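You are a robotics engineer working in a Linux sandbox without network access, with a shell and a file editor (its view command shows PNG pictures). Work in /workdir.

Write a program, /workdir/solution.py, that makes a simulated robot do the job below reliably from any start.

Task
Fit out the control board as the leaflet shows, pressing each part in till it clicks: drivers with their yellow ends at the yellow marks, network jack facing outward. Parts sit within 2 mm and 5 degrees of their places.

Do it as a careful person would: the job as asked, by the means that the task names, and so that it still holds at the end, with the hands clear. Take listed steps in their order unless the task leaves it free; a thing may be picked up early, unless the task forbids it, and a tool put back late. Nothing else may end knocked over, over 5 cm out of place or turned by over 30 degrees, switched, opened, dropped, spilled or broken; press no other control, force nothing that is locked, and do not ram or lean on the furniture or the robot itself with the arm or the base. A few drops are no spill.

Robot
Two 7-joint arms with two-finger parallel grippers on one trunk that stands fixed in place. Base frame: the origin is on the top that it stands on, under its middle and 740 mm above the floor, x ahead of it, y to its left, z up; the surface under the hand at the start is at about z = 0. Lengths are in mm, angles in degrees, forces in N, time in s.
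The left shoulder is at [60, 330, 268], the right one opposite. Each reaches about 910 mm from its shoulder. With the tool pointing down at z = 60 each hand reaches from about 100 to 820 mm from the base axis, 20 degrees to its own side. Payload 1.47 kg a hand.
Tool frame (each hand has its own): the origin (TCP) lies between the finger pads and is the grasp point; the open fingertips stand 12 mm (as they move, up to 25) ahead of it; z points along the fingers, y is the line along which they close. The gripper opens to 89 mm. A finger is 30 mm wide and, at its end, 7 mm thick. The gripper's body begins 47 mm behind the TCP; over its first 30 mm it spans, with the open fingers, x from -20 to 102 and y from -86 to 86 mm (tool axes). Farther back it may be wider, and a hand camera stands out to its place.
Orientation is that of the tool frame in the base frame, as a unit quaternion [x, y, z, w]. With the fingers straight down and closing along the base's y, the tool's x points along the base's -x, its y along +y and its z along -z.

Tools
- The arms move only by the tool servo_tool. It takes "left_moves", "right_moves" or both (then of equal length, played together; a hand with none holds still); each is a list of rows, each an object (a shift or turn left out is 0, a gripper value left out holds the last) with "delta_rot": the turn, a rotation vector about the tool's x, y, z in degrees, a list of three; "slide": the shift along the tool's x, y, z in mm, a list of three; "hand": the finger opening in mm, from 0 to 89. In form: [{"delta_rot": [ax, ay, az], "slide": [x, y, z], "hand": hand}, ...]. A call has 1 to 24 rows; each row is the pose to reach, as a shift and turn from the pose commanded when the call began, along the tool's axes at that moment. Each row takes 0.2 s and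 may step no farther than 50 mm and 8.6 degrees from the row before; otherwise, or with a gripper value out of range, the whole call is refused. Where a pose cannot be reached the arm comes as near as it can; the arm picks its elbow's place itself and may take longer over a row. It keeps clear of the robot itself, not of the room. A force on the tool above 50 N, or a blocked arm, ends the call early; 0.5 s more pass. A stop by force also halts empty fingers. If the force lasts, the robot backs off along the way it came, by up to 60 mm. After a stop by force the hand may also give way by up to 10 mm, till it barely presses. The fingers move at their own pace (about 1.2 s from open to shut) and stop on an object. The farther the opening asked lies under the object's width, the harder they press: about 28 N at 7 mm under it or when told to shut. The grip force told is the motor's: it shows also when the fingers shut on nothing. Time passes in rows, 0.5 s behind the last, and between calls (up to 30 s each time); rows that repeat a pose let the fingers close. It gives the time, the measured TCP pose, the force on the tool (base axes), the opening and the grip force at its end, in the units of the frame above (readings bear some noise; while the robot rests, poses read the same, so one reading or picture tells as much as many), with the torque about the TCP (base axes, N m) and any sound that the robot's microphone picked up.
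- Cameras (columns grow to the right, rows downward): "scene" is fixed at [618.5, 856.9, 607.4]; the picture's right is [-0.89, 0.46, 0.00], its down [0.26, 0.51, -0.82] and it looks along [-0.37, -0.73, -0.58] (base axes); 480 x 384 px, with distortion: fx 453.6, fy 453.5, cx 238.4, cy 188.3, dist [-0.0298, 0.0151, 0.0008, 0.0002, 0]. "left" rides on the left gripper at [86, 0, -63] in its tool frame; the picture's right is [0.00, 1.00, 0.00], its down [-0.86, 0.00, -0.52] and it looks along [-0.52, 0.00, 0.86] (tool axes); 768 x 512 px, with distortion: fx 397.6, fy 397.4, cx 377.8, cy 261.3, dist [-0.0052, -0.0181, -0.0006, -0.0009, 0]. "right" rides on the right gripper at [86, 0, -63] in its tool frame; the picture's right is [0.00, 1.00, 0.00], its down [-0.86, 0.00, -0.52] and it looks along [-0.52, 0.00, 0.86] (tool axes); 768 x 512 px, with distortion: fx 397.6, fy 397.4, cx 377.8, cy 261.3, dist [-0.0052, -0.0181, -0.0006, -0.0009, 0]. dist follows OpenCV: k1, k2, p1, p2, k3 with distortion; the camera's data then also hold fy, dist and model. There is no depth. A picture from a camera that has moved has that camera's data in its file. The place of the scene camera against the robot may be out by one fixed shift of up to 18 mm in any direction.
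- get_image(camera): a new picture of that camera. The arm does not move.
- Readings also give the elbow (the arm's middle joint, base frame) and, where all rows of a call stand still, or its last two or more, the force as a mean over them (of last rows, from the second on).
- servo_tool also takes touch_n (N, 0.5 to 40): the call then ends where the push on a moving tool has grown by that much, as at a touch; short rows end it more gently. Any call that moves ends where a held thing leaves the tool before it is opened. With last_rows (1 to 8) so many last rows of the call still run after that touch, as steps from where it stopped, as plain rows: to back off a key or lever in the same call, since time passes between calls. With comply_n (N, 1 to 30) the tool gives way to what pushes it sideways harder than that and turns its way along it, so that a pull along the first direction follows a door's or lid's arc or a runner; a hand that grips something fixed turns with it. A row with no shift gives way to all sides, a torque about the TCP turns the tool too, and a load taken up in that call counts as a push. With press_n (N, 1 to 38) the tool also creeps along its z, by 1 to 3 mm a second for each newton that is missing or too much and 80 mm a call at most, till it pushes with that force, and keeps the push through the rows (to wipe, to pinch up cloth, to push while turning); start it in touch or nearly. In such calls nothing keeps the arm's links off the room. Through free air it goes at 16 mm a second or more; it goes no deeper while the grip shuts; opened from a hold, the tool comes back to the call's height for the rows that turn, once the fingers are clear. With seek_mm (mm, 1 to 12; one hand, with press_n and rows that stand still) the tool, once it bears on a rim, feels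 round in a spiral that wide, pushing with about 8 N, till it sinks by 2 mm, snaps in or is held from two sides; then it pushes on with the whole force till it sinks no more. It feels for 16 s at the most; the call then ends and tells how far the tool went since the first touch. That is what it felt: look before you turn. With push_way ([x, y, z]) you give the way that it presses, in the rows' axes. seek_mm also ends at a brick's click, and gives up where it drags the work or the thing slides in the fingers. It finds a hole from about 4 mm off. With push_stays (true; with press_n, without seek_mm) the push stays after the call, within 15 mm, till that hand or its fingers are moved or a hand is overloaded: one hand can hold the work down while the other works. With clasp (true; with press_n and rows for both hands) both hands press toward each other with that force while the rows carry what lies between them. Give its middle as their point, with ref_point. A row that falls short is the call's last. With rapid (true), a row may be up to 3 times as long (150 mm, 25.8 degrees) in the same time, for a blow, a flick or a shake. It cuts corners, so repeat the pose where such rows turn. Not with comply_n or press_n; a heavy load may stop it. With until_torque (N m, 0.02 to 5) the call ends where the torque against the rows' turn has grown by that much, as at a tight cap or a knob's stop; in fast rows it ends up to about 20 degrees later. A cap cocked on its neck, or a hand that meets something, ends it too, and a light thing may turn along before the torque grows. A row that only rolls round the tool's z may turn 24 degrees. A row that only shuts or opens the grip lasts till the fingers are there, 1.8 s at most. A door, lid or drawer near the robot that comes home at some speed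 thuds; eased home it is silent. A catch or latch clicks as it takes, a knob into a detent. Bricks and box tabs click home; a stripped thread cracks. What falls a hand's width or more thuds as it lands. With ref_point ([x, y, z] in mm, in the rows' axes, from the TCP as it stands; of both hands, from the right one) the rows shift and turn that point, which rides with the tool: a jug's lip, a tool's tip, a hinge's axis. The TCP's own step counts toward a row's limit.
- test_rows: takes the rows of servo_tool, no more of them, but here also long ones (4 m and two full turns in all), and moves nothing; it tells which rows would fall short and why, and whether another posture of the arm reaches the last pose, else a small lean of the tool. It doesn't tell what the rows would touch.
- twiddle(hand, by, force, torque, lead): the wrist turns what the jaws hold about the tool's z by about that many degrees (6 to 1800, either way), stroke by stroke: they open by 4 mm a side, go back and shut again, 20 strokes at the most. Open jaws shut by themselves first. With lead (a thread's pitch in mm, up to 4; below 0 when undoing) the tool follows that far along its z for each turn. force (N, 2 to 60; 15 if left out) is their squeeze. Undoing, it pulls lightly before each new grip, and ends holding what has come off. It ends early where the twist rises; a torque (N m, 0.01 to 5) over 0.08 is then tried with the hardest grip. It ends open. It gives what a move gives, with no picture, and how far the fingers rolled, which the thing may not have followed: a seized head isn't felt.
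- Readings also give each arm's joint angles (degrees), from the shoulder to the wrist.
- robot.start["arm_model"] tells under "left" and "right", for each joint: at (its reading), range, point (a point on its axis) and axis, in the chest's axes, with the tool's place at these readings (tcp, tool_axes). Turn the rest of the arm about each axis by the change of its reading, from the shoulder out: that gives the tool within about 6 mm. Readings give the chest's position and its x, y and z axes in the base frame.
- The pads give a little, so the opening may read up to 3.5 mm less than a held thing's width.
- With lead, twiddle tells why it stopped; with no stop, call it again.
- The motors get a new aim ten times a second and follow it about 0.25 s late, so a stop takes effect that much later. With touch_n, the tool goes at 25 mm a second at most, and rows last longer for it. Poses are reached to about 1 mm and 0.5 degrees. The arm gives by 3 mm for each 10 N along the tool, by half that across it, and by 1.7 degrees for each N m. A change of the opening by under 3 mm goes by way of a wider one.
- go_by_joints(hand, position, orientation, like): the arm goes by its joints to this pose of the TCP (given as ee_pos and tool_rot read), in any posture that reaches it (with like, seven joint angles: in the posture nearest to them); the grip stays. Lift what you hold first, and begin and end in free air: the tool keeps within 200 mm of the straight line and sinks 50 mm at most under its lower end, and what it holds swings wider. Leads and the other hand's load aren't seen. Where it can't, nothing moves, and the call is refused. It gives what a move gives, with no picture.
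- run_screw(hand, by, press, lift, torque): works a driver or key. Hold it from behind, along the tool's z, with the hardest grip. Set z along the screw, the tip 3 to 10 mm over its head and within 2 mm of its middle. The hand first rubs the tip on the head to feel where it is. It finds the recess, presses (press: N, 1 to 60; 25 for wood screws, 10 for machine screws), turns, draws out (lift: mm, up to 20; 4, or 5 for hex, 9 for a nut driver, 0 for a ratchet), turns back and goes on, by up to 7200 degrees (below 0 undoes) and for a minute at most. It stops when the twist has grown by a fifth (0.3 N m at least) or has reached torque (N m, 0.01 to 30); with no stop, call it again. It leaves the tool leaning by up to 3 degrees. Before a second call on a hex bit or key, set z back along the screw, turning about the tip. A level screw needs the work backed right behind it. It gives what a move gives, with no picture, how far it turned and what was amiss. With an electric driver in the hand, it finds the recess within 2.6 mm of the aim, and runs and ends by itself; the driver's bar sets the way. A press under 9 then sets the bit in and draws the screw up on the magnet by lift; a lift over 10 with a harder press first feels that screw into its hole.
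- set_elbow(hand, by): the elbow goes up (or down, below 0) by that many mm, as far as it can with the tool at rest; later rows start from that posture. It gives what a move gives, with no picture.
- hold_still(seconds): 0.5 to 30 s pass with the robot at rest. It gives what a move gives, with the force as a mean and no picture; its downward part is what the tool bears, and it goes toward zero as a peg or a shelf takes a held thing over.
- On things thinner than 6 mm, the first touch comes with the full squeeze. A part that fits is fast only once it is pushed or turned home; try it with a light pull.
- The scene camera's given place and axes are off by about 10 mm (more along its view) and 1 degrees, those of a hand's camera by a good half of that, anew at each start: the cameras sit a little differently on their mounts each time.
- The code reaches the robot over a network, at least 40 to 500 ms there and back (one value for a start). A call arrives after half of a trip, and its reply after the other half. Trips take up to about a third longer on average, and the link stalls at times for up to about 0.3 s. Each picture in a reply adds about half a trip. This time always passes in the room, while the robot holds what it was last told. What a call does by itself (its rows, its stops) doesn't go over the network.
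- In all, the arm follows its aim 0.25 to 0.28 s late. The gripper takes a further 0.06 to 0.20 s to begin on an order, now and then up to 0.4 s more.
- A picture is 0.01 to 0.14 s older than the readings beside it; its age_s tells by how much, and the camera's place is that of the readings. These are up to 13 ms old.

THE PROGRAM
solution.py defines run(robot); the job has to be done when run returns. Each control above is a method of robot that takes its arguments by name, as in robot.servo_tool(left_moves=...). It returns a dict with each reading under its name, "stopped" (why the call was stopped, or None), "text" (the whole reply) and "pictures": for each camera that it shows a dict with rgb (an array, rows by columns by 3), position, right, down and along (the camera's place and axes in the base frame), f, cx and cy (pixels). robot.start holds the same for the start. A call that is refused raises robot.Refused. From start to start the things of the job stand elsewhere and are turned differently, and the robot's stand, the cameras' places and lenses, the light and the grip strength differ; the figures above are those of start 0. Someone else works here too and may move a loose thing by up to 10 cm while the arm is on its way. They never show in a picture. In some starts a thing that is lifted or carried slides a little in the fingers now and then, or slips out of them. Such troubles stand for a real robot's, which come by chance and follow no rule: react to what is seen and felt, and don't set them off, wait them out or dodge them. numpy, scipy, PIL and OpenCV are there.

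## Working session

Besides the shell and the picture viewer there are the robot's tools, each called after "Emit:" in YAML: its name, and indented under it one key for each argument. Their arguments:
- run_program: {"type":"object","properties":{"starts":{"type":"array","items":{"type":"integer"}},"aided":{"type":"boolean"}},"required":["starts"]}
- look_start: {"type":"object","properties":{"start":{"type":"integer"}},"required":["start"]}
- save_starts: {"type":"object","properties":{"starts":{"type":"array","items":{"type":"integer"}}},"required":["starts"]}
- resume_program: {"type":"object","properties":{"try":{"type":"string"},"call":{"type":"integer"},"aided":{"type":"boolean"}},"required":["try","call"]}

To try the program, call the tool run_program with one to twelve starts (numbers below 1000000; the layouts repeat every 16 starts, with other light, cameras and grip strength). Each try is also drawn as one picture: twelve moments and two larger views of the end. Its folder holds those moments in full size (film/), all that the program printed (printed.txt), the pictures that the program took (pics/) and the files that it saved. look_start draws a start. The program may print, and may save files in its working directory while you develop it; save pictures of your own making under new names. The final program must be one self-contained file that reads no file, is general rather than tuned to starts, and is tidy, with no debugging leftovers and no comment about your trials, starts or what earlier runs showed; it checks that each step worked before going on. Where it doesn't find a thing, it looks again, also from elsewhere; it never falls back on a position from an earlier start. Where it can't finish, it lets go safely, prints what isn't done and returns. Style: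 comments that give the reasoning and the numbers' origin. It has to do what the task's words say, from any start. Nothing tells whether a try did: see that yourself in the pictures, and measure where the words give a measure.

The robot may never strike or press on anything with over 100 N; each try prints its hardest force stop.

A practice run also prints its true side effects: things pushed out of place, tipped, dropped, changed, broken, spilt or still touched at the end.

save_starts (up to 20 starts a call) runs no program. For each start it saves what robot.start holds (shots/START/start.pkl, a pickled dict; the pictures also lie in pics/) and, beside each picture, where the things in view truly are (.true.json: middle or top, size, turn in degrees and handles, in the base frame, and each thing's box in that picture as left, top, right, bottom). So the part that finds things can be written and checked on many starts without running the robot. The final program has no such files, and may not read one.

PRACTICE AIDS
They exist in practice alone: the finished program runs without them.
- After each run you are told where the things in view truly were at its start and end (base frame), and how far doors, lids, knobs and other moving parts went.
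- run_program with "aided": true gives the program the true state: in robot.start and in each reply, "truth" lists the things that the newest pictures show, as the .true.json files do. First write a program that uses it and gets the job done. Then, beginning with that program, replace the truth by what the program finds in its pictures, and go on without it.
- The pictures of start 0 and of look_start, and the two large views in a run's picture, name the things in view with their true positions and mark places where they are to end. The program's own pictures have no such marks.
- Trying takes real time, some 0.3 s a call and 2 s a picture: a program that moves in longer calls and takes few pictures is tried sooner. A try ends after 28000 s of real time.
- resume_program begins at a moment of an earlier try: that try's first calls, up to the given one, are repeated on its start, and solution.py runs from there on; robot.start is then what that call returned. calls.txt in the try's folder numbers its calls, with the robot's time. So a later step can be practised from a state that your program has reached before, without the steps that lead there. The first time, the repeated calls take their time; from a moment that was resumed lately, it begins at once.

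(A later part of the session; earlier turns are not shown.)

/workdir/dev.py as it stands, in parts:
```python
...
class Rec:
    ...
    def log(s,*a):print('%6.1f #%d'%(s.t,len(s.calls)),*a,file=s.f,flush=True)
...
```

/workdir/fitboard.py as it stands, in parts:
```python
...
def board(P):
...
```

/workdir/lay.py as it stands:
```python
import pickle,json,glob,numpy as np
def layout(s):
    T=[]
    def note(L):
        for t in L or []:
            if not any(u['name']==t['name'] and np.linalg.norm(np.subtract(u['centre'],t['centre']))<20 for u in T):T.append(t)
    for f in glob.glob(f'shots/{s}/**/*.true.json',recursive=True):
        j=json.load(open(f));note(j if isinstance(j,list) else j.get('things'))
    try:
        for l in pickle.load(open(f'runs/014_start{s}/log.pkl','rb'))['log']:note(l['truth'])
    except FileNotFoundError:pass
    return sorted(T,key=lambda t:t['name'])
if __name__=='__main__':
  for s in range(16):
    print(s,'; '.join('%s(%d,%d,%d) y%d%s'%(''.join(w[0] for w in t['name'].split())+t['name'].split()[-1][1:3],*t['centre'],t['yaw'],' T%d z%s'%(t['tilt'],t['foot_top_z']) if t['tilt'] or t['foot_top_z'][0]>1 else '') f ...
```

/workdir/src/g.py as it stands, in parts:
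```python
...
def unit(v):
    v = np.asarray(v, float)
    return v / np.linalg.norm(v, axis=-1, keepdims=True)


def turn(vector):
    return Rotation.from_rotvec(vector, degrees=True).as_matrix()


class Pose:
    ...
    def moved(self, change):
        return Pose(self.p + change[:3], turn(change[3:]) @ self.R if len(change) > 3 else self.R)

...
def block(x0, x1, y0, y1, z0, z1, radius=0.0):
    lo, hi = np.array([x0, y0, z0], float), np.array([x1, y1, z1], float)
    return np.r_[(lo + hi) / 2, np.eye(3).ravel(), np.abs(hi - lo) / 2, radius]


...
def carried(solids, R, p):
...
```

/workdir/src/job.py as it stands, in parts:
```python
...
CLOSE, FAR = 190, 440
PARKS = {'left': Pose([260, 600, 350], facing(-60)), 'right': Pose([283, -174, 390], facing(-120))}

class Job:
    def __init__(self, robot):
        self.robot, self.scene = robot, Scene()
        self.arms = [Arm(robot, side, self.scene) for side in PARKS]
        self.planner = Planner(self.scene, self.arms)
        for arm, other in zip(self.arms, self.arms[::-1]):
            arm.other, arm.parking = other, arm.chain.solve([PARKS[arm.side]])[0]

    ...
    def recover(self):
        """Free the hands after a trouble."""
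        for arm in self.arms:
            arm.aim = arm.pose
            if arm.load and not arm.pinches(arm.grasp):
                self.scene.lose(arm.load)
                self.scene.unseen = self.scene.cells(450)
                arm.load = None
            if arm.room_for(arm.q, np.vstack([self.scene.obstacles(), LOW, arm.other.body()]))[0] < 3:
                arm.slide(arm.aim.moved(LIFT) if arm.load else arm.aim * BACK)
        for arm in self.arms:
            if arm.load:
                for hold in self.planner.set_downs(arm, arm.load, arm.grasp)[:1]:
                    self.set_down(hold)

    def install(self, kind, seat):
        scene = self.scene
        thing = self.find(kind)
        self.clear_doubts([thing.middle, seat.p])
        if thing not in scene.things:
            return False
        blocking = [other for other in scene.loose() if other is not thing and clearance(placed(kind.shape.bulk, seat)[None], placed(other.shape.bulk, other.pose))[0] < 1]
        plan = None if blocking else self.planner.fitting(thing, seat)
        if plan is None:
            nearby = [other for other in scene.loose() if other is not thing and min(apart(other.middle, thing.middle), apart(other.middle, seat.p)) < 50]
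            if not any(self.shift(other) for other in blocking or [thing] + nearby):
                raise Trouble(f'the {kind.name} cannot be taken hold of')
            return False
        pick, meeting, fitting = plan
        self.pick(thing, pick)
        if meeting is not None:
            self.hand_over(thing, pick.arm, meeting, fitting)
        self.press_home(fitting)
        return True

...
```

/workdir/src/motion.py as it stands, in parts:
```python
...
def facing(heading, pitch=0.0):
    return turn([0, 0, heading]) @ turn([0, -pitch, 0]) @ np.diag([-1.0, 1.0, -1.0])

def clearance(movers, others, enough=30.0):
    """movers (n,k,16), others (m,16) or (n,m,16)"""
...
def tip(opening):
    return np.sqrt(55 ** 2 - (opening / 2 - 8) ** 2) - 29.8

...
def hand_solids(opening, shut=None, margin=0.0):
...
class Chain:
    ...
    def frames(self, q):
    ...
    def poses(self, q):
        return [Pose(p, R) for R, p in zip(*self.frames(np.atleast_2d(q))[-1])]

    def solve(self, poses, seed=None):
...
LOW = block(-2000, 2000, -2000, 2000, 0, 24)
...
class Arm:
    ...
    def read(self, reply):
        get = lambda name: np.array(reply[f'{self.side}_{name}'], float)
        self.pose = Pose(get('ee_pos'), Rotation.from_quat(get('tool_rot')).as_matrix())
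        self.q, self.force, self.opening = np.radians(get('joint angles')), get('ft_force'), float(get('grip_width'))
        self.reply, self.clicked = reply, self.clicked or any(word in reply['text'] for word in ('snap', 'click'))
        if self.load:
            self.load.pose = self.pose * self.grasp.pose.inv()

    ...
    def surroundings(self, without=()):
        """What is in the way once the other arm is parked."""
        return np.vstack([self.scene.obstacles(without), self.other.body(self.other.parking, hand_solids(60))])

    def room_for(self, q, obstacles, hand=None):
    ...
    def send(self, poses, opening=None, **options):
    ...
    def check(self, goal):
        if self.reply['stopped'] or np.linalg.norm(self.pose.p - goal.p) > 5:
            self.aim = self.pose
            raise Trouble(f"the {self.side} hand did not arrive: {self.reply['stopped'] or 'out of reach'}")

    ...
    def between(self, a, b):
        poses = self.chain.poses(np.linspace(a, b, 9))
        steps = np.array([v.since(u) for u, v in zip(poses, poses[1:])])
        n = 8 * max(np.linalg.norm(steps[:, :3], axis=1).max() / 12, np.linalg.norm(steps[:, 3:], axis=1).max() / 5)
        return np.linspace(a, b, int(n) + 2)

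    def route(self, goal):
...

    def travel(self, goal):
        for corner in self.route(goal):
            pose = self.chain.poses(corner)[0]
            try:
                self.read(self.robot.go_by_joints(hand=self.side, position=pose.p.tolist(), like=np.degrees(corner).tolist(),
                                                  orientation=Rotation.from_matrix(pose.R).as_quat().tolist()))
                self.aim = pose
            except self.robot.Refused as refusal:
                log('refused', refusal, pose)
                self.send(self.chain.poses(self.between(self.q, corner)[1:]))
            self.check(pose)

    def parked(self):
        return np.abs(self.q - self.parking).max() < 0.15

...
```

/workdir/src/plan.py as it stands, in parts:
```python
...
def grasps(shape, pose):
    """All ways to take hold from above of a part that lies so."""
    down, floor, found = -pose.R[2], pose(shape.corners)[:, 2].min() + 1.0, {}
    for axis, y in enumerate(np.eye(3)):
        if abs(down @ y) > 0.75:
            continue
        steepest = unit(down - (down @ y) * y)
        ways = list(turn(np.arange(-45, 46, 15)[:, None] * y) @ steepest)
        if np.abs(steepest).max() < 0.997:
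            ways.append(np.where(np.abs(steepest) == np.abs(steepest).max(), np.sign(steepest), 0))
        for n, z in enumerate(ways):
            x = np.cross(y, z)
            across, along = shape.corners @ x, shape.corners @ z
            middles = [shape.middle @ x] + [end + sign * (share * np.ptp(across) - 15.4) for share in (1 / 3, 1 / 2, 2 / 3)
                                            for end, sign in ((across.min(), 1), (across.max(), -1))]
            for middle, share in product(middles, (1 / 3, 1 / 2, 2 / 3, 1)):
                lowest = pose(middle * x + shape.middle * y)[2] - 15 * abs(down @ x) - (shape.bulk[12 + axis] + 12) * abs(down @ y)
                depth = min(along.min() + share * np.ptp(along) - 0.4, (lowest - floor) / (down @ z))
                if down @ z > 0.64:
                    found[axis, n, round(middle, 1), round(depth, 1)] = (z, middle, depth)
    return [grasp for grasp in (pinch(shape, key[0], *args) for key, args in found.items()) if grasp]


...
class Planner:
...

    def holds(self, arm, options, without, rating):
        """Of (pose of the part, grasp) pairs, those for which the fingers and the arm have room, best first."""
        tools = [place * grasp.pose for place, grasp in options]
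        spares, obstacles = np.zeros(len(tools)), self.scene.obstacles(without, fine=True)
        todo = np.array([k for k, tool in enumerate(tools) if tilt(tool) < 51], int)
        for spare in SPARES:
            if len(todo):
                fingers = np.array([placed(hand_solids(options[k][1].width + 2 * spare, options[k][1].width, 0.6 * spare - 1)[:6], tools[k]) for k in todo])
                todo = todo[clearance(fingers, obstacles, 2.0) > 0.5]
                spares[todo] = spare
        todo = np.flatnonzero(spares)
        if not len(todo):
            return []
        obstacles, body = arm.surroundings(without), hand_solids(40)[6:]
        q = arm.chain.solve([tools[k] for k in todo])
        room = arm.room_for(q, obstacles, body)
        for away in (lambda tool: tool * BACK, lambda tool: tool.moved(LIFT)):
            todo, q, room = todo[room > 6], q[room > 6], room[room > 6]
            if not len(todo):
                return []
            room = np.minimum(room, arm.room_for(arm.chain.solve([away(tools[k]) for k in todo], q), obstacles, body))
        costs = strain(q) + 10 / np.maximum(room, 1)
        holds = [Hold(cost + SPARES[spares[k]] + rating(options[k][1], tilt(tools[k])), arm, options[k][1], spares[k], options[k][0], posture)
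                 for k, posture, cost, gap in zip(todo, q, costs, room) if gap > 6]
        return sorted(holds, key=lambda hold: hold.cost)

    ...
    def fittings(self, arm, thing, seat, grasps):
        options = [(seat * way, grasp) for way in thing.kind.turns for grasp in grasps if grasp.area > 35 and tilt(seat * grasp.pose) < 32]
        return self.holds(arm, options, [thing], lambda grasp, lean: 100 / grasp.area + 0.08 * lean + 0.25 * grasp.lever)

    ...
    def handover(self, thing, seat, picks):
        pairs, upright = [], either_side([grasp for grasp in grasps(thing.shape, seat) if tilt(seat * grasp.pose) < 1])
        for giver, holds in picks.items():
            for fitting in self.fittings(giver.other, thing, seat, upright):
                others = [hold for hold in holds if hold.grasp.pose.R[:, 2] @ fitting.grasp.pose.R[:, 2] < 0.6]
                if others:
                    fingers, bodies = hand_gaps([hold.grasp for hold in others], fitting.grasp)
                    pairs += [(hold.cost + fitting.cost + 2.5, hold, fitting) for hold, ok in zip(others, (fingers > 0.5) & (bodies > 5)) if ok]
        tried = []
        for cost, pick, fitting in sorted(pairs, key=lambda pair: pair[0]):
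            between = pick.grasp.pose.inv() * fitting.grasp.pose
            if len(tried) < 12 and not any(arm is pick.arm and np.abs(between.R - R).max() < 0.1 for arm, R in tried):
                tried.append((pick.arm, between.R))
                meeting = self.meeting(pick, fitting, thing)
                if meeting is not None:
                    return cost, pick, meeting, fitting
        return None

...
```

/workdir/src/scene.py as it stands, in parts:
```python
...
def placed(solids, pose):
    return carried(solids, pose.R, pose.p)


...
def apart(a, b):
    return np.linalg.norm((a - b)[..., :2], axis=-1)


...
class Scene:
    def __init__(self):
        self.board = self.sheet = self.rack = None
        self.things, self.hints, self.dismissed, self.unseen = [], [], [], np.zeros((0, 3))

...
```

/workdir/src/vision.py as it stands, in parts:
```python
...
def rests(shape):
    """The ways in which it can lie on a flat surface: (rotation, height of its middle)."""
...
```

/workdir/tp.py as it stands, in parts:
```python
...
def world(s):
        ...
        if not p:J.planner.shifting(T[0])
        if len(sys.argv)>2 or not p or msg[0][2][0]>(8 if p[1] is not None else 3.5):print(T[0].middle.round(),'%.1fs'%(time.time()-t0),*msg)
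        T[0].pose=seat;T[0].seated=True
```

```bash
cd /workdir; python - <<'E'
s=open('src/plan.py').read()
s=s.replace("share * np.ptp(along) - 0.4","share * np.ptp(along) - 0.9")
s=s.replace("def holds(self, arm, options, without, rating):","def holds(self, arm, options, without, rating, sink=0.0):")
s=s.replace("0.6 * spare - 1)[:6], tools[k]) for k in todo])","0.6 * spare - 1)[:6], tools[k].moved(-sink * UP)) for k in todo])")
s=s.replace("+ 0.08 * lean + 0.25 * grasp.lever)","+ 0.08 * lean + 0.25 * grasp.lever, sink=1.5)")
s=s.replace("(fingers > 0.5)","(fingers > 0.3)")
open('src/plan.py','w').write(s)
E
(python tp.py "range(8)" > o1.txt & python tp.py "range(8,16)" > o2.txt; wait); cat o1.txt o2.txt | sed "s/'//g; s/  */ /g; s/q\[[^]]*\]//g; s/array//"
```

```text
== start 0
[264. 372. 11.] 0.6s (plan, blue driver, (5.2, l c1.4 w14.0 a96 lev0.8 sp5.0 tilt15 tcp[ 0. -3.9 39. ] , False, l c3.5 w14.0 a96 lev0.8 sp3.5 tilt15 tcp[ 0. -3.9 39. ] ))
[453. 208. 11.] 0.4s (plan, red driver, (4.2, r c1.6 w14.0 a142 lev2.1 sp3.5 tilt0 tcp[ 0. 0. 37.] , False, r c2.3 w14.0 a142 lev2.1 sp3.5 tilt0 tcp[ 0. 0. 37.] ))
[274. 286. 2.] 0.4s (plan, blue fuse, (11.5, r c4.7 w12.3 a12 lev3.3 sp5.0 tilt2 tcp[-26.1 -12.2 12.8] , ([ 75., 6., 0., 137., 22., 14., 85.]), l c4.3 w4.7 a48 lev6.3 sp5.0 tilt0 tcp[ 0. 18.6 35.6] ))
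[218. 269. 2.] 0.4s (plan, red fuse, None) (shift, red fuse, l c7.5 w18.4 a10 lev0.8 sp2.0 tilt30 tcp[-28.1 0. 12.9] , l c1.3 w18.4 a10 lev0.8 sp5.0 tilt30 tcp[-28.1 0. 12.9] )
[ 72. 107. 11.] 0.7s (plan, terminal block, (3.8, r c2.1 w12.8 a96 lev0.1 sp5.0 tilt0 tcp[-0. -0. 40.7] , False, r c1.5 w12.8 a96 lev0.1 sp5.0 tilt0 tcp[-0. -0. 40.7] ))
== start 1
[414. 321. 11.] 0.4s (plan, blue driver, (4.2, l c1.6 w14.0 a142 lev2.1 sp3.5 tilt0 tcp[ 0. 0. 37.] , False, l c2.3 w14.0 a142 lev2.1 sp3.5 tilt0 tcp[ 0. 0. 37.] ))
[407. 152. 3.] 0.6s (plan, blue fuse, None) (shift, blue fuse, r c1.8 w19.0 a36 lev0.4 sp5.0 tilt1 tcp[-23.8 0. 22.7] , r c0.4 w19.0 a36 lev0.4 sp5.0 tilt0 tcp[-23.8 0. 22.7] )
[401. 61. 3.] 0.6s (plan, red fuse, (8.8, r c2.8 w18.4 a18 lev0.4 sp5.0 tilt0 tcp[-24.6 0. -1.5] , ([ 48., 29., 0., 156., -1., -62., 1.]), l c3.5 w4.7 a101 lev0.0 sp2.0 tilt0 tcp[ 0. 0. 38.8] ))
[221. 350. 11.] 0.6s (plan, terminal block, (4.7, l c1.2 w12.8 a87 lev1.1 sp5.0 tilt15 tcp[ 7.8 -0. 40.1] , False, l c3.2 w12.8 a87 lev1.1 sp5.0 tilt15 tcp[ 7.8 -0. 40.1] ))
== start 2
[269. 306. 11.] 0.5s (plan, blue driver, (5.6, r c1.3 w14.0 a79 lev1.5 sp5.0 tilt15 tcp[ 0. -7.7 39.4] , False, r c3.9 w14.0 a79 lev1.5 sp3.5 tilt15 tcp[ 0. -7.7 39.4] ))
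[559. 206. 2.] 0.4s (plan, red fuse, (12.7, l c4.0 w12.3 a12 lev3.3 sp5.0 tilt2 tcp[-26.1 -12.2 12.8] , ([-21., 3., 0., 148., 24., 82., 110.]), r c6.2 w4.7 a48 lev6.3 sp2.0 tilt0 tcp[ 0. 18.6 35.6] ))
[154. 239. 13.] 0.7s (plan, fuse cover, (5.3, r c2.1 w27.5 a533 lev2.1 sp5.0 tilt15 tcp[ 5.2 0. 32.3] , False, r c2.9 w27.5 a533 lev2.1 sp5.0 tilt15 tcp[ 5.2 0. 32.3] ))
== start 3
[ 245. -103. 1.] 0.4s (plan, red fuse, (12.6, r c3.9 w12.3 a12 lev3.3 sp5.0 tilt0 tcp[-26. -12.5 12.8] , ([ 50., 30., 0., 107., -1., 16., -114.]), l c6.2 w4.7 a48 lev6.3 sp2.0 tilt0 tcp[ 0. 18.6 35.6] ))
[238. 268. 11.] 0.6s (plan, terminal block, (4.3, l c1.1 w15.8 a117 lev0.2 sp5.0 tilt15 tcp[ 0. 6.8 36.4] , False, l c2.9 w15.8 a117 lev0.2 sp5.0 tilt15 tcp[ 0. 6.8 36.4] ))
== start 4
[89. 60. 2.] 0.3s (plan, blue fuse, None)
[192. 283. 2.] 0.4s (plan, red fuse, None) (shift, red fuse, l c7.7 w19.0 a11 lev1.0 sp2.0 tilt45 tcp[-27.4 0. 9.7] , l c2.3 w19.0 a11 lev1.0 sp3.5 tilt45 tcp[-27.4 0. 9.7] )
== start 5
[275. 293. 11.] 0.5s (plan, blue driver, (5.3, l c1.5 w14.0 a96 lev0.8 sp5.0 tilt15 tcp[ 0. -3.9 39. ] , False, l c3.5 w14.0 a96 lev0.8 sp3.5 tilt15 tcp[ 0. -3.9 39. ] ))
[218. 141. 18.] 0.6s (plan, blue fuse, None) (shift, blue fuse, l c5.3 w19.0 a13 lev0.1 sp5.0 tilt45 tcp[ 7.6 0. 43.4] , l c1.9 w19.0 a13 lev0.1 sp5.0 tilt45 tcp[ 7.6 0. 43.4] )
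[277. 209. 18.] 0.6s (plan, red fuse, None) (shift, red fuse, r c5.5 w4.7 a31 lev5.3 sp2.0 tilt30 tcp[ 0. -4.3 42.8] , r c1.3 w4.7 a31 lev5.3 sp5.0 tilt30 tcp[ 0. -4.3 42.8] )
[337. 106. 7.] 0.6s (plan, terminal block, (10.0, r c3.1 w21.9 a26 lev2.7 sp5.0 tilt15 tcp[ 4.9 -28.4 11. ] , ([ 46., 18., 0., 149., -9., -46., -78.]), l c4.4 w15.8 a76 lev2.1 sp2.0 tilt0 tcp[ 0. 13.2 37. ] ))
== start 6
[363. 298. 18.] 0.7s (plan, blue fuse, None) (shift, blue fuse, l c3.5 w19.0 a19 lev0.1 sp5.0 tilt15 tcp[-6.9 0. 41.9] , l c0.9 w19.0 a19 lev0.1 sp5.0 tilt15 tcp[-6.9 0. 41.9] )
[331. 320. 2.] 0.6s (plan, red fuse, None) (shift, red fuse, r c1.9 w19.0 a39 lev0.3 sp5.0 tilt0 tcp[-23.5 0. 22.9] , r c0.4 w19.0 a39 lev0.3 sp5.0 tilt1 tcp[-23.5 0. 22.9] )
[259. 322. 11.] 0.7s (plan, terminal block, (4.8, r c1.4 w12.8 a87 lev1.1 sp5.0 tilt15 tcp[ 7.8 -0. 40.1] , False, r c3.1 w12.8 a87 lev1.1 sp5.0 tilt15 tcp[ 7.8 -0. 40.1] ))
[246. 270. 11.] 0.7s (plan, terminal block, (4.7, r c1.5 w12.8 a112 lev1.6 sp5.0 tilt15 tcp[ 5.2 -0. 39.3] , False, r c2.9 w12.8 a112 lev1.6 sp5.0 tilt15 tcp[ 5.2 -0. 39.3] ))
== start 7
[245. 405. 12.] 0.5s (plan, network module, (4.1, l c1.2 w20.9 a156 lev0.5 sp5.0 tilt15 tcp[-3.4 -2.5 39.2] , False, l c2.6 w20.9 a156 lev0.5 sp5.0 tilt15 tcp[-3.4 -2.5 39.2] ))
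[370. 181. 18.] 0.4s (plan, blue fuse, (4.4, r c1.3 w4.7 a67 lev3.1 sp5.0 tilt0 tcp[ 0. 12.2 38.8] , False, r c2.8 w4.7 a67 lev3.1 sp5.0 tilt0 tcp[ 0. 12.2 38.8] ))
[287. 147. 18.] 0.7s (plan, red fuse, None)
[122. 166. 11.] 0.7s (plan, terminal block, (4.1, r c1.7 w12.8 a100 lev2.9 sp5.0 tilt0 tcp[12.8 -0. 37. ] , False, r c2.0 w12.8 a100 lev2.9 sp5.0 tilt0 tcp[12.8 -0. 37. ] ))
== start 8
[472. 340. 2.] 0.5s (plan, red fuse, (8.8, l c2.8 w18.4 a18 lev0.4 sp5.0 tilt0 tcp[-24.5 0. -1.9] , ([ 11., 18., 0., 126., 55., 68., 29.]), r c3.5 w4.7 a101 lev0.0 sp2.0 tilt0 tcp[ 0. 0. 38.8] ))
== start 9
[415. 210. 17.] 0.7s (plan, blue fuse, None) (shift, blue fuse, r c3.9 w4.7 a17 lev5.9 sp5.0 tilt15 tcp[ 0. 11.5 43.8] , r c0.8 w4.7 a17 lev5.9 sp5.0 tilt15 tcp[ 0. 11.5 43.8] )
[450. 128. 2.] 0.6s (plan, red fuse, (9.1, r c3.2 w18.4 a18 lev0.4 sp5.0 tilt0 tcp[-24.6 0. -1.6] , ([ 63., 19., 0., 166., 23., -56., 1.]), l c3.5 w4.7 a101 lev0.0 sp2.0 tilt0 tcp[ 0. 0. 38.8] ))
[76. -2. 11.] 1.0s (plan, terminal block, None) (shift, terminal block, l c2.7 w12.8 a53 lev4.7 sp5.0 tilt30 tcp[25. -0. 31.8] , l c1.3 w12.8 a53 lev4.7 sp5.0 tilt30 tcp[25. -0. 31.8] )
[203. 269. 11.] 0.6s (plan, terminal block, (5.5, r c2.2 w12.8 a87 lev1.1 sp5.0 tilt15 tcp[ 7.8 -0. 40.1] , False, r c3.0 w12.8 a87 lev1.1 sp5.0 tilt15 tcp[ 7.8 -0. 40.1] ))
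== start 10
[330. 109. 7.] 0.6s (plan, blue fuse, None)
[133. 237. 11.] 1.4s (plan, terminal block, None) (shift, terminal block, l c1.7 w15.8 a111 lev1.0 sp5.0 tilt30 tcp[ 0. -13.4 34.1] , l c1.4 w15.8 a111 lev1.0 sp5.0 tilt30 tcp[ 0. -13.4 34.1] )
== start 11
[334. 85. 11.] 0.5s (plan, red driver, (3.7, r c1.1 w14.0 a142 lev2.1 sp5.0 tilt0 tcp[ 0. 0. 37.] , False, r c2.3 w14.0 a142 lev2.1 sp3.5 tilt0 tcp[ 0. 0. 37.] ))
[ 168. -113. 2.] 0.4s (plan, blue fuse, (10.8, l c4.0 w12.3 a12 lev3.3 sp5.0 tilt2 tcp[-26.1 -12.3 12.8] , ([ -9., -2., 0., 142., 12., 73., -59.]), r c4.3 w4.7 a48 lev6.3 sp5.0 tilt0 tcp[ 0. 18.6 35.6] ))
[ 16. 160. 2.] 0.4s (plan, red fuse, None) (shift, red fuse, r c3.3 w19.0 a20 lev0.9 sp5.0 tilt15 tcp[-26.9 0. 16. ] , r c1.2 w19.0 a20 lev0.9 sp5.0 tilt15 tcp[-26.9 0. 16. ] )
[176. 207. 11.] 0.6s (plan, terminal block, (4.6, r c1.3 w12.8 a86 lev1.0 sp5.0 tilt15 tcp[-7.8 -0. 40.1] , False, r c3.1 w12.8 a86 lev1.0 sp5.0 tilt15 tcp[-7.8 -0. 40.1] ))
== start 12
[169. 189. 2.] 0.4s (plan, blue fuse, (11.3, r c4.5 w12.3 a12 lev3.3 sp5.0 tilt2 tcp[-26.1 -12.3 12.8] , ([ 47., 34., 0., 99., 3., 19., -120.]), l c4.3 w4.7 a48 lev6.3 sp5.0 tilt0 tcp[ 0. 18.6 35.6] ))
[356. 294. 18.] 0.3s (plan, red fuse, (5.7, l c1.1 w4.7 a103 lev3.1 sp5.0 tilt0 tcp[ 0. -12.2 35.6] , False, l c4.3 w4.7 a103 lev3.1 sp2.0 tilt0 tcp[ 0. -12.2 35.6] ))
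== start 13
[273. 277. 11.] 0.5s (plan, blue driver, (5.1, r c2.0 w14.0 a124 lev3.3 sp5.0 tilt0 tcp[ 0. 12. 37.] , False, r c2.7 w14.0 a124 lev3.3 sp3.5 tilt0 tcp[ 0. 12. 37.] ))
[199. 31. 3.] 0.6s (plan, red fuse, None) (shift, red fuse, l c1.4 w19.0 a40 lev0.3 sp5.0 tilt0 tcp[-24.1 0. 10.6] , l c0.4 w19.0 a40 lev0.3 sp5.0 tilt1 tcp[-24.1 0. 10.6] )
== start 14
[191. 32. 2.] 0.4s (plan, red fuse, (8.8, r c2.8 w18.4 a18 lev0.4 sp5.0 tilt0 tcp[-24.5 0. -1.9] , ([ 49., 41., 0., 120., -2., -37., 12.]), l c3.5 w4.7 a101 lev0.0 sp2.0 tilt0 tcp[ 0. 0. 38.8] ))
[108. 217. 13.] 0.7s (plan, fuse cover, (4.7, r c1.6 w35.6 a318 lev1.7 sp5.0 tilt15 tcp[ 0. -6.5 37.2] , False, r c2.8 w35.6 a318 lev1.7 sp5.0 tilt15 tcp[ 0. -6.5 37.2] ))
[293. 324. 11.] 0.8s (plan, terminal block, (4.6, r c1.3 w12.8 a86 lev1.0 sp5.0 tilt15 tcp[-7.8 -0. 40.1] , False, r c3.0 w12.8 a86 lev1.0 sp5.0 tilt15 tcp[-7.8 -0. 40.1] ))
== start 15
[238. 277. 2.] 0.4s (plan, blue fuse, None) (shift, blue fuse, l c4.4 w18.4 a14 lev0.7 sp3.5 tilt15 tcp[-27.3 0. 5.3] , l c0.9 w18.4 a14 lev0.7 sp5.0 tilt15 tcp[-27.3 0. 5.3] )
[295. 162. 18.] 0.7s (plan, red fuse, (6.3, l c2.8 w4.7 a155 lev0.0 sp2.0 tilt0 tcp[ 0. 0. 35.6] , False, l c3.2 w4.7 a155 lev0.0 sp2.0 tilt0 tcp[ 0. 0. 35.6] ))
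[44. 98. 11.] 0.6s (plan, terminal block, (4.3, l c1.8 w12.8 a100 lev2.9 sp5.0 tilt0 tcp[12.8 -0. 37. ] , False, l c2.2 w12.8 a100 lev2.9 sp5.0 tilt0 tcp[12.8 -0. 37. ] ))
```

```bash
cd /workdir; cat > src/plan.py <<'E'
from scene import *

Grasp = namedtuple('Grasp', 'pose width area bite lever sort')
Hold = namedtuple('Hold', 'cost grasp place spare arm q', defaults=(None, None))
BACK, LIFT = Pose([0, 0, -55]), 45 * UP
HALF_TURN = Pose(R=turn([0, 0, 180]))
LEANS = (0, -7, 7, -15, 15, -25, 25, -35, 35, -45, 45)
SPARES = {2.0: 2.0, 3.0: 0.7, 4.0: 0.2, 5.0: 0.0}


@cache
def thickness(shape, axis):
    """Points on a 0.5 mm grid across an axis, with the ends of the part along the axis at each."""
    across = np.delete(range(3), axis)
    grid = np.array(list(product(*(np.arange(shape.lo[:, k].min() + 0.25, shape.hi[:, k].max(), 0.5) for k in across))))
    inside = ((grid[:, None] > shape.lo[:, across]) & (grid[:, None] < shape.hi[:, across])).all(2)
    grid, inside = grid[inside.any(1)], inside[inside.any(1)]
    return np.insert(grid, axis, 0, 1), np.where(inside, shape.lo[:, axis], np.inf).min(1), np.where(inside, shape.hi[:, axis], -np.inf).max(1)


def pinches(shape, axis, z, offset, depths):
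    """The grasps along an axis with the fingers pointing along z, their tips at these depths."""
    cells, lo, hi = thickness(shape, axis)
    y = np.eye(3)[axis]
    x = np.cross(y, z)
    origin = (shape.middle @ x + offset) * x
    inside = np.minimum(15 - np.abs((cells - origin) @ x), depths[:, None] - cells @ z)
    low, high = np.where(inside > -0.7, lo, np.inf).min(1), np.where(inside > -0.7, hi, -np.inf).max(1)
    touched = (inside > 0) & (lo < low[:, None] + 0.8) & (hi > high[:, None] - 0.8)
    bites, counts = (inside * touched).max(1), touched.sum(1)
    for k in np.flatnonzero((bites > 1.6) & (counts > 30)):
        width = round(high[k] - low[k], 1)
        pose = Pose(origin + (low[k] + high[k]) / 2 * y + (depths[k] - tip(max(width, 16))) * z, np.c_[x, y, z])
        yield Grasp(pose, width, counts[k] / 4, bites[k], np.linalg.norm(cells[touched[k], :2].mean(0)), (axis, *z.round(2), round(offset / 8)))


def grasps(shape, pose, leans=LEANS, across=1.5, along=1.5):
    """The ways to take hold from above of a part that lies so."""
    down, floor = -pose.R[2], pose(shape.corners)[:, 2].min() + 1.0
    for axis, y in enumerate(np.eye(3)):
        if abs(down @ y) > 0.75:
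            continue
        for z in turn(np.outer(leans, y)) @ unit(down - (down @ y) * y):
            x, nearest = np.cross(y, z), (shape.corners @ z).min()
            offsets = np.arange(15 + np.ptp(shape.corners @ x) / 2 - 3, 2, -across)
            for offset in np.r_[0, offsets, -offsets] if down @ z > 0.64 else []:
                lowest = pose((shape.middle @ x + offset) * x + shape.middle * y)[2] - 15 * abs(down @ x) - (shape.bulk[12 + axis] + 12) * abs(down @ y)
                deepest = min((lowest - floor) / (down @ z), nearest + 14)
                if deepest > nearest + 1.6:
                    yield from pinches(shape, axis, z, offset, np.arange(deepest, nearest + 1.6, -along))


def tilt(tool):
    return np.degrees(np.arccos(np.clip(-tool.R[2, 2], -1, 1)))


def strain(q):
    """How awkward postures are: a wrist turned aside or an arm near its full stretch."""
    return 0.3 * np.abs(q[..., 4]) + 3 * np.maximum(np.radians(50) - q[..., 3], 0)


def pick_cost(grasp, lean):
    return 15 / min(grasp.area, 100) + 4 / min(grasp.bite, 8) + 0.025 * lean + 0.1 * abs(grasp.sort[-1])


def press_cost(grasp, lean):
    return 60 / min(grasp.area, 140) + 8 / min(grasp.bite, 10) + 0.08 * lean + 0.2 * grasp.lever


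def cheapest(items, sort):
    """The cheapest item of each sort, in the order of their cost."""
    best = {}
    for item in sorted(items, key=lambda item: item[0]):
        best.setdefault(sort(item), item)
    return list(best.values())


def hand_gaps(givers, taker, part=np.s_[:6], whole=np.s_[:6]):
    """Room between the two hands on one part."""
    mine = np.array([placed(hand_solids(grasp.width + 7, grasp.width)[part], grasp.pose) for grasp in givers])
    return clearance(mine, placed(hand_solids(taker.width + 8, taker.width)[whole], taker.pose), 6.0)


class Planner:
    def __init__(self, scene, arms):
        self.scene, self.arms = scene, arms

    def fingered(self, options, thing, rating, sink=0.0):
        """For each (place of the part, grasp) a hold, or None where the fingers have no room."""
        tools, obstacles = [place * grasp.pose for place, grasp in options], self.scene.obstacles([thing], fine=True)[1:]
        todo, holds = np.array([k for k, tool in enumerate(tools) if tilt(tool) < 51], int), [None] * len(options)
        for spare, cost in SPARES.items():
            if len(todo):
                fingers = np.array([carried(hand_solids(options[k][1].width + 2 * spare, options[k][1].width, 0.5 * spare - 1)[:6], tools[k].R, tools[k].p - sink * UP) for k in todo])
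                todo = todo[clearance(fingers, obstacles, 1.0) > 0.7]
            for k in todo:
                holds[k] = Hold(cost + rating(options[k][1], tilt(tools[k])), options[k][1], options[k][0], spare)
        return holds

    def reached(self, arm, holds, side, thing):
        """For each hold the arm's posture, with its camera on that side, or None if it does not get there and away."""
        holds = [hold._replace(grasp=hold.grasp._replace(pose=hold.grasp.pose * side), arm=arm) for hold in holds]
        if not holds:
            return []
        tools, obstacles, body = [hold.place * hold.grasp.pose for hold in holds], arm.surroundings([thing]), hand_solids(40)[6:]
        q = arm.chain.solve(tools)
        room = arm.room_for(q, obstacles, body)
        for away in (lambda tool: tool * BACK, lambda tool: tool.moved(LIFT)):
            todo = np.flatnonzero(room > 6)
            if len(todo):
                room[todo] = np.minimum(room[todo], arm.room_for(arm.chain.solve([away(tools[k]) for k in todo], q[todo]), obstacles, body))
        return [hold._replace(cost=hold.cost + strain(posture) + 15 / gap - 0.5 + self.grudge(arm, tool), q=posture) if gap > 6 else None
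                for hold, tool, posture, gap in zip(holds, tools, q, room)]

    def grudge(self, arm, tool):
        """What has failed before is tried again only if there is no other way."""
        return 2.0 * sum(who is arm and apart(old.p, tool.p) < 30 and np.abs(old.R - tool.R).max() < 0.2 for who, old in self.scene.failures)

    def picks(self, thing):
        return list(filter(None, self.fingered([(thing.pose, grasp) for grasp in grasps(thing.shape, thing.pose)], thing, pick_cost)))

    def direct(self, thing, seat, picks):
        options = [(pick, way) for pick in picks for way in thing.kind.turns if pick.grasp.area > 25 and tilt(seat * pick.grasp.pose) < 27]
        fittings = self.fingered([(seat * way, pick.grasp) for pick, way in options], thing, press_cost, 1.5)
        pairs = cheapest([(pick.cost + fitting.cost, pick, fitting, way) for (pick, way), fitting in zip(options, fittings) if fitting],
                         lambda pair: (pair[1].grasp.sort, pair[3]))
        plans = []
        for arm, side in product(self.arms, (Pose(), HALF_TURN)):
            both = zip(*(self.reached(arm, [pair[k] for pair in pairs], side, thing) for k in (1, 2)))
            plans += [(pick.cost + fitting.cost + 0.2 * arm.parked(), pick, None, fitting) for pick, fitting in both if pick and fitting]
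        return min(plans, key=lambda plan: plan[0], default=None)

    def handover(self, thing, seat, picks):
        picks = cheapest([pick for pick in picks if pick.grasp.pose.R[2, 2] > -0.6], lambda pick: (pick.grasp.sort, round(pick.grasp.pose.inv().p[0], 1)))
        upright = [grasp for grasp in grasps(thing.shape, seat, [0], 6, 0.8) if grasp.area > 40 and grasp.bite > 4 and grasp.lever < 4]
        pairs = []
        for fitting in filter(None, self.fingered([(seat * way, grasp) for grasp in upright for way in thing.kind.turns], thing, press_cost, 1.5) if picks else []):
            gaps = hand_gaps([pick.grasp for pick in picks], fitting.grasp)
            pairs += [(pick.cost + fitting.cost, pick, fitting) for pick, gap in zip(picks, gaps) if gap > 0.6]
        pairs = cheapest(pairs, lambda pair: (pair[1].grasp.sort[:-1], pair[2].grasp.sort[0], pair[2].place.R[0, 0]))
        plans = []
        for arm in self.arms:
            givers = [self.reached(arm, [pair[1] for pair in pairs], side, thing) for side in (Pose(), HALF_TURN)]
            takers = [self.reached(arm.other, [pair[2] for pair in pairs], side, thing) for side in (Pose(), HALF_TURN)]
            plans += [(pick.cost + fitting.cost + 2, pick, fitting) for one, other in product(givers, takers) for pick, fitting in zip(one, other)
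                      if pick and fitting and min(hand_gaps([pick.grasp], fitting.grasp, np.s_[6:], np.s_[:]), hand_gaps([pick.grasp], fitting.grasp, np.s_[:], np.s_[6:])) > 5]
        found = []
        for cost, pick, fitting in cheapest(plans, lambda plan: (plan[1].arm, *(plan[1].grasp.pose.R.T @ plan[2].grasp.pose.R).round(2).ravel()))[:16]:
            if not found or cost < min(found)[0]:
                found += [(cost + extra, len(found), pick, q, fitting) for extra, q in self.meetings(pick, fitting, thing)]
        return (min(found)[0], *min(found)[2:]) if found else None

    def meetings(self, pick, fitting, thing):
        """The giver's best posture in which the other hand can take the part over, with its cost; or none."""
        giver, taker, chance = pick.arm, fitting.arm, np.random.default_rng(0)
        a, b = pick.grasp.pose.R[:, 2], fitting.grasp.pose.R[:, 2]
        toward = unit(taker.chain.points[0] - giver.chain.points[0])
        level = Rotation.align_vectors([-UP, toward], [a + b, a - b])[0].as_matrix()
        spots = self.free_spots(self.scene.board.p, [thing])[:60]
        R = turn(chance.uniform(-80, 80, 500)[:, None] * UP) @ turn(chance.normal(size=(500, 3)) * [12, 12, 0]) @ level
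        p = spots[chance.integers(len(spots), size=500)] + chance.uniform(70, 180, 500)[:, None] * UP
        places, obstacles = [Pose(*args) for args in zip(p, R)], np.vstack([self.scene.obstacles([thing]), LOW])
        qa, qb = (hold.arm.chain.solve([place * hold.grasp.pose for place in places]) for hold in (pick, fitting))
        costs = np.nan_to_num(strain(qa) + strain(qb) + p[:, 2] / 200, nan=99)
        for k in np.argsort(costs)[:min(80, (costs < 99).sum())]:
            sweeps = [np.vstack([q, hold.arm.chain.solve([places[k] * hold.grasp.pose * BACK], q)]) for hold, q in ((pick, qa[k]), (fitting, qb[k]))]
            if all(arm.room_for(mine, np.vstack([obstacles, arm.other.body(theirs[0], NOTHING)]), hand_solids(40)).min() > 20
                   for arm, mine, theirs in ((giver, *sweeps), (taker, *sweeps[::-1]))):
                return [(costs[k] - 0.3, qa[k])]
        return []

    def free_spots(self, near, without):
        """Bare places on the bench, first those that are near and that both arms reach with ease."""
        spots = self.scene.cells(420) * [1, 1, 0]
        posts = carried(block(-15, 15, -15, 15, 0, 100, 35), np.tile(np.eye(3), (len(spots), 1, 1)), spots)
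        spots = spots[clearance(posts, self.scene.obstacles(without)[1:], 5.0) > 0]
        reach = np.array([apart(spots, arm.chain.points[0]) for arm in self.arms])
        return spots[np.argsort(apart(spots, near) + 5 * np.abs(reach - np.clip(reach, 260, 560)).sum(0))]

    def set_down(self, arm, thing, grasp):
        """The best way to put a held part on a free spot, or None."""
        spots = self.free_spots(thing.middle, [])[:8]
        options = [(Pose(spot + (height + 0.6) * UP, yaw @ R) * Pose(-thing.shape.middle), grasp) for R, height in rests(thing.shape)
                   if tilt(Pose(R=R) * grasp.pose) < 51 for spot in spots for yaw in turn(np.arange(0, 360, 30)[:, None] * UP)]
        holds = filter(None, self.reached(arm, list(filter(None, self.fingered(options, thing, lambda grasp, lean: 0.03 * lean))), Pose(), thing))
        return min(holds, key=lambda hold: hold.cost + 0.2 * apart(spots, hold.place(thing.shape.middle)).argmin(), default=None)

    def fitting(self, thing, seat):
        """(cost, pick, meeting or None, fitting), or None if the part cannot be fitted from where it lies."""
        picks = self.picks(thing)
        plan = self.direct(thing, seat, picks)
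        if plan is None or plan[0] > 8:
            plan = min(filter(None, (plan, self.handover(thing, seat, picks))), key=lambda plan: plan[0], default=None)
        log('plan', thing.kind.name, plan and (round(plan[0], 1), show(plan[1]), plan[2] is not None and np.degrees(plan[2]).round(), show(plan[3])))
        return plan

    def shifting(self, thing):
        """(pick, set-down) that takes the part to a free spot, or None."""
        picks = cheapest(self.picks(thing), lambda pick: pick.grasp.sort)
        picks = [pick for arm, side in product(self.arms, (Pose(), HALF_TURN)) for pick in self.reached(arm, picks, side, thing) if pick]
        for pick in sorted(picks, key=lambda pick: pick.cost)[:10]:
            if set_down := self.set_down(pick.arm, thing, pick.grasp):
                log('shift', thing.kind.name, show(pick), show(set_down))
                return pick, set_down
        return None


def show(hold):
    g = hold.grasp
    return '%s c%.1f w%.1f a%.0f b%.1f lev%.1f sp%.0f tilt%.0f tcp%s q%s' % (hold.arm.side[0], hold.cost, g.width, g.area, g.bite, g.lever, hold.spare, tilt(hold.place * g.pose), g.pose.p.round(1), np.degrees(hold.q).round())
E
python - <<'E'
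s=open('/workdir/src/scene.py').read()
s=s.replace("self.things, self.hints, self.dismissed, self.unseen = [], [], [], np.zeros((0, 3))","self.things, self.hints, self.dismissed, self.failures, self.unseen = [], [], [], [], np.zeros((0, 3))")
open('/workdir/src/scene.py','w').write(s)
s=open('/workdir/src/job.py').read()
s=s.replace("PARKS = {'left': Pose([260, 600, 350], facing(-60)), 'right': Pose([283, -174, 390], facing(-120))}","PARKS = {'left': (-40, 0, 95, 95, 0, 85, 0), 'right': (70, 0, -35, 100, 0, 80, 0)}")
s=s.replace("arm.chain.solve([PARKS[arm.side]])[0]","np.radians(PARKS[arm.side])")
s=s.replace('''                for hold in self.planner.set_downs(arm, arm.load, arm.grasp)[:1]:
''','''                if hold := self.planner.set_down(arm, arm.load, arm.grasp):
''').replace("pick, meeting, fitting = plan","_, pick, meeting, fitting = plan")
open('/workdir/src/job.py','w').write(s)
E
cat > t1.py <<'E'
from tp import *
J=world(1)
for a,P in zip(J.arms,(Pose([260,600,350],facing(-60)),Pose([283,-174,390],facing(-120)))):
    print(np.degrees(a.chain.solve([P])),np.degrees(a.chain.limits).round())
    for q in (a.parking,*np.radians([(0,0,0,q4,0,180-q4,0) for q4 in(80,100,120)])):print(a.chain.poses(q)[0],a.chain.frames(q[None])[3][0][0]@a.chain.points[3]+a.chain.frames(q[None])[3][1][0])
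E
python t1.py
```

```text
[[-53.48 -27.39   0.   122.82  -0.    84.58  66.52]] [[-170. -111. -170.    2. -170.  -90. -170.]
 [ 170.  113.  170.  176.  170.  173.  170.]]
[333.1 -60.4 361.3] [ -55.   -0. -180.] [ 89.99 286.92 560.72]
[512.3 329.8 449.7] [  0.  -0. 180.] [112.43 329.85 560.72]
[539.2 329.8 330.8] [  0.  -0. 180.] [112.43 329.85 560.72]
[523.8 329.8 209.9] [  0.  -0. 180.] [112.43 329.85 560.72]
[[ 34.98 -37.91   0.   123.16  -0.    94.75 -25.02]] [[-170. -111. -170.    2. -170.  -90. -170.]
 [ 170.  113.  170.  176.  170.  173.  170.]]
[452.5 -55.3 330.8] [ 35.   0. 180.] [ 102.89 -299.99  560.69]
[ 512.2 -330.1  449.7] [ -0.   0. 180.] [ 112.41 -330.09  560.69]
[ 539.1 -330.1  330.8] [ -0.   0. 180.] [ 112.41 -330.09  560.69]
[ 523.8 -330.1  209.8] [ -0.   0. 180.] [ 112.41 -330.09  560.69]
```

```bash
cd /workdir; python - <<'E'
s=open('/workdir/src/job.py').read()
s=s.replace("PARKS = {'left': (-40, 0, 95, 95, 0, 85, 0), 'right': (70, 0, -35, 100, 0, 80, 0)}","PARKS = {'left': (40, 0, -95, 90, 0, 90, 0), 'right': (35, -38, 0, 123, 0, 95, 0)}")
open('/workdir/src/job.py','w').write(s)
s=open('/workdir/src/motion.py').read()
a=s.index("    def travel(self");b=s.index("    def parked")
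s=s[:a]+'''    def swing(self, q):
        pose = self.chain.poses(q)[0]
        try:
            self.read(self.robot.go_by_joints(hand=self.side, position=pose.p.tolist(), like=np.degrees(q).tolist(),
                                              orientation=Rotation.from_matrix(pose.R).as_quat().tolist()))
            self.aim = pose
        except self.robot.Refused as refusal:
            log('refused', refusal, pose, np.degrees(q - self.q).round())
            if np.abs(q - self.q).max() > 1.0:
                self.swing((self.q + q) / 2)
                return self.swing(q)
            self.send(self.chain.poses(self.between(self.q, q)[1:]))
        self.check(pose)

    def travel(self, goal):
        for corner in self.route(goal):
            self.swing(corner)

'''+s[b:]
open('/workdir/src/motion.py','w').write(s)
E
sed -i 's/(8 if p\[1\] is not None else 3.5)/(9 if p[2] is not None else 5.5)/' tp.py
(python tp.py "range(8)" > o1.txt & python tp.py "range(8,16)" > o2.txt; wait); cat o1.txt o2.txt | sed "s/'//g; s/  */ /g; s/q\[[^]]*\]//g; s/array//"
```

```text
== start 0
[274. 286. 2.] 0.8s (plan, blue fuse, None) (shift, blue fuse, r c2.9 w19.0 a39 b3.5 lev0.4 sp5 tilt0 tcp[-23.7 0. 21.4] , r c0.0 w19.0 a39 b3.5 lev0.4 sp5 tilt0 tcp[-23.7 0. 21.4] )
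== start 1
[407. 152. 3.] 0.7s (plan, blue fuse, None) (shift, blue fuse, r c1.9 w19.0 a37 b3.4 lev0.4 sp5 tilt1 tcp[-23.8 0. 21.5] , r c0.0 w19.0 a37 b3.4 lev0.4 sp5 tilt0 tcp[-23.8 0. 21.5] )
== start 2
[559. 206. 2.] 0.8s (plan, red fuse, (10.1, l c4.5 w18.4 a11 b2.4 lev0.5 sp5 tilt7 tcp[-26.1 0. -0.7] , ([-37., -23., 0., 170., 39., 71., 18.]), r c3.2 w4.7 a92 b5.0 lev0.0 sp3 tilt0 tcp[ 0. 0. 39.] ))
== start 3
== start 4
[89. 60. 2.] 0.7s (plan, blue fuse, None)
== start 5
[218. 141. 18.] 0.7s (plan, blue fuse, (9.9, r c3.9 w4.7 a27 b4.2 lev7.1 sp2 tilt0 tcp[ 0. -20. 37.7] , False, r c5.9 w4.7 a27 b4.2 lev7.1 sp5 tilt0 tcp[ 0. -20. 37.7] ))
[277. 209. 18.] 0.8s (plan, red fuse, (11.4, l c5.2 w4.7 a62 b5.4 lev3.2 sp2 tilt25 tcp[ 0. -3.3 40.6] , False, l c6.0 w4.7 a62 b5.4 lev3.2 sp3 tilt25 tcp[ 0. -3.3 40.6] ))
[337. 106. 7.] 1.4s (plan, terminal block, (12.1, r c5.1 w21.9 a10 b1.9 lev4.8 sp5 tilt35 tcp[ 6.5 -30. 11. ] , ([ 44., 21., 0., 140., -17., -28., -108.]), l c4.4 w15.8 a94 b8.5 lev1.9 sp2 tilt0 tcp[ 0. 12.4 35.5] ))
== start 6
[331. 320. 2.] 0.7s (plan, red fuse, None) (shift, red fuse, r c2.1 w19.0 a40 b3.6 lev0.3 sp5 tilt0 tcp[-23.6 0. 21.7] , r c0.0 w19.0 a40 b3.6 lev0.3 sp5 tilt1 tcp[-23.6 0. 21.7] )
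== start 7
[287. 147. 18.] 1.8s (plan, red fuse, None)
== start 8
== start 9
[415. 210. 17.] 1.1s (plan, blue fuse, (7.6, r c3.2 w4.7 a52 b3.2 lev1.9 sp3 tilt0 tcp[ 0. 9.5 40.7] , False, r c4.3 w4.7 a52 b3.2 lev1.9 sp5 tilt0 tcp[ 0. 9.5 40.7] ))
[76. -2. 11.] 3.6s (plan, terminal block, None) (shift, terminal block, l c2.7 w12.8 a48 b6.4 lev4.9 sp5 tilt45 tcp[26.2 -0. 29.4] , l c1.6 w12.8 a48 b6.4 lev4.9 sp5 tilt45 tcp[26.2 -0. 29.4] )
== start 10
[330. 109. 7.] 0.8s (plan, blue fuse, None) (shift, blue fuse, r c1.7 w19.0 a48 b5.7 lev0.0 sp5 tilt0 tcp[-22.4 0. 8. ] , r c1.4 w19.0 a48 b5.7 lev0.0 sp5 tilt40 tcp[-22.4 0. 8. ] )
== start 11
[ 16. 160. 2.] 0.9s (plan, red fuse, None) (shift, red fuse, l c3.8 w19.0 a12 b2.5 lev0.9 sp5 tilt25 tcp[-27.8 0. 16.7] , l c1.1 w19.0 a12 b2.5 lev0.9 sp5 tilt25 tcp[-27.8 0. 16.7] )
== start 12
== start 13
[199. 31. 3.] 0.6s (plan, red fuse, None) (shift, red fuse, l c1.6 w19.0 a40 b3.6 lev0.3 sp5 tilt0 tcp[-24.1 0. 10.6] , l c0.0 w19.0 a40 b3.6 lev0.3 sp5 tilt1 tcp[-24.1 0. 10.6] )
== start 14
== start 15
```

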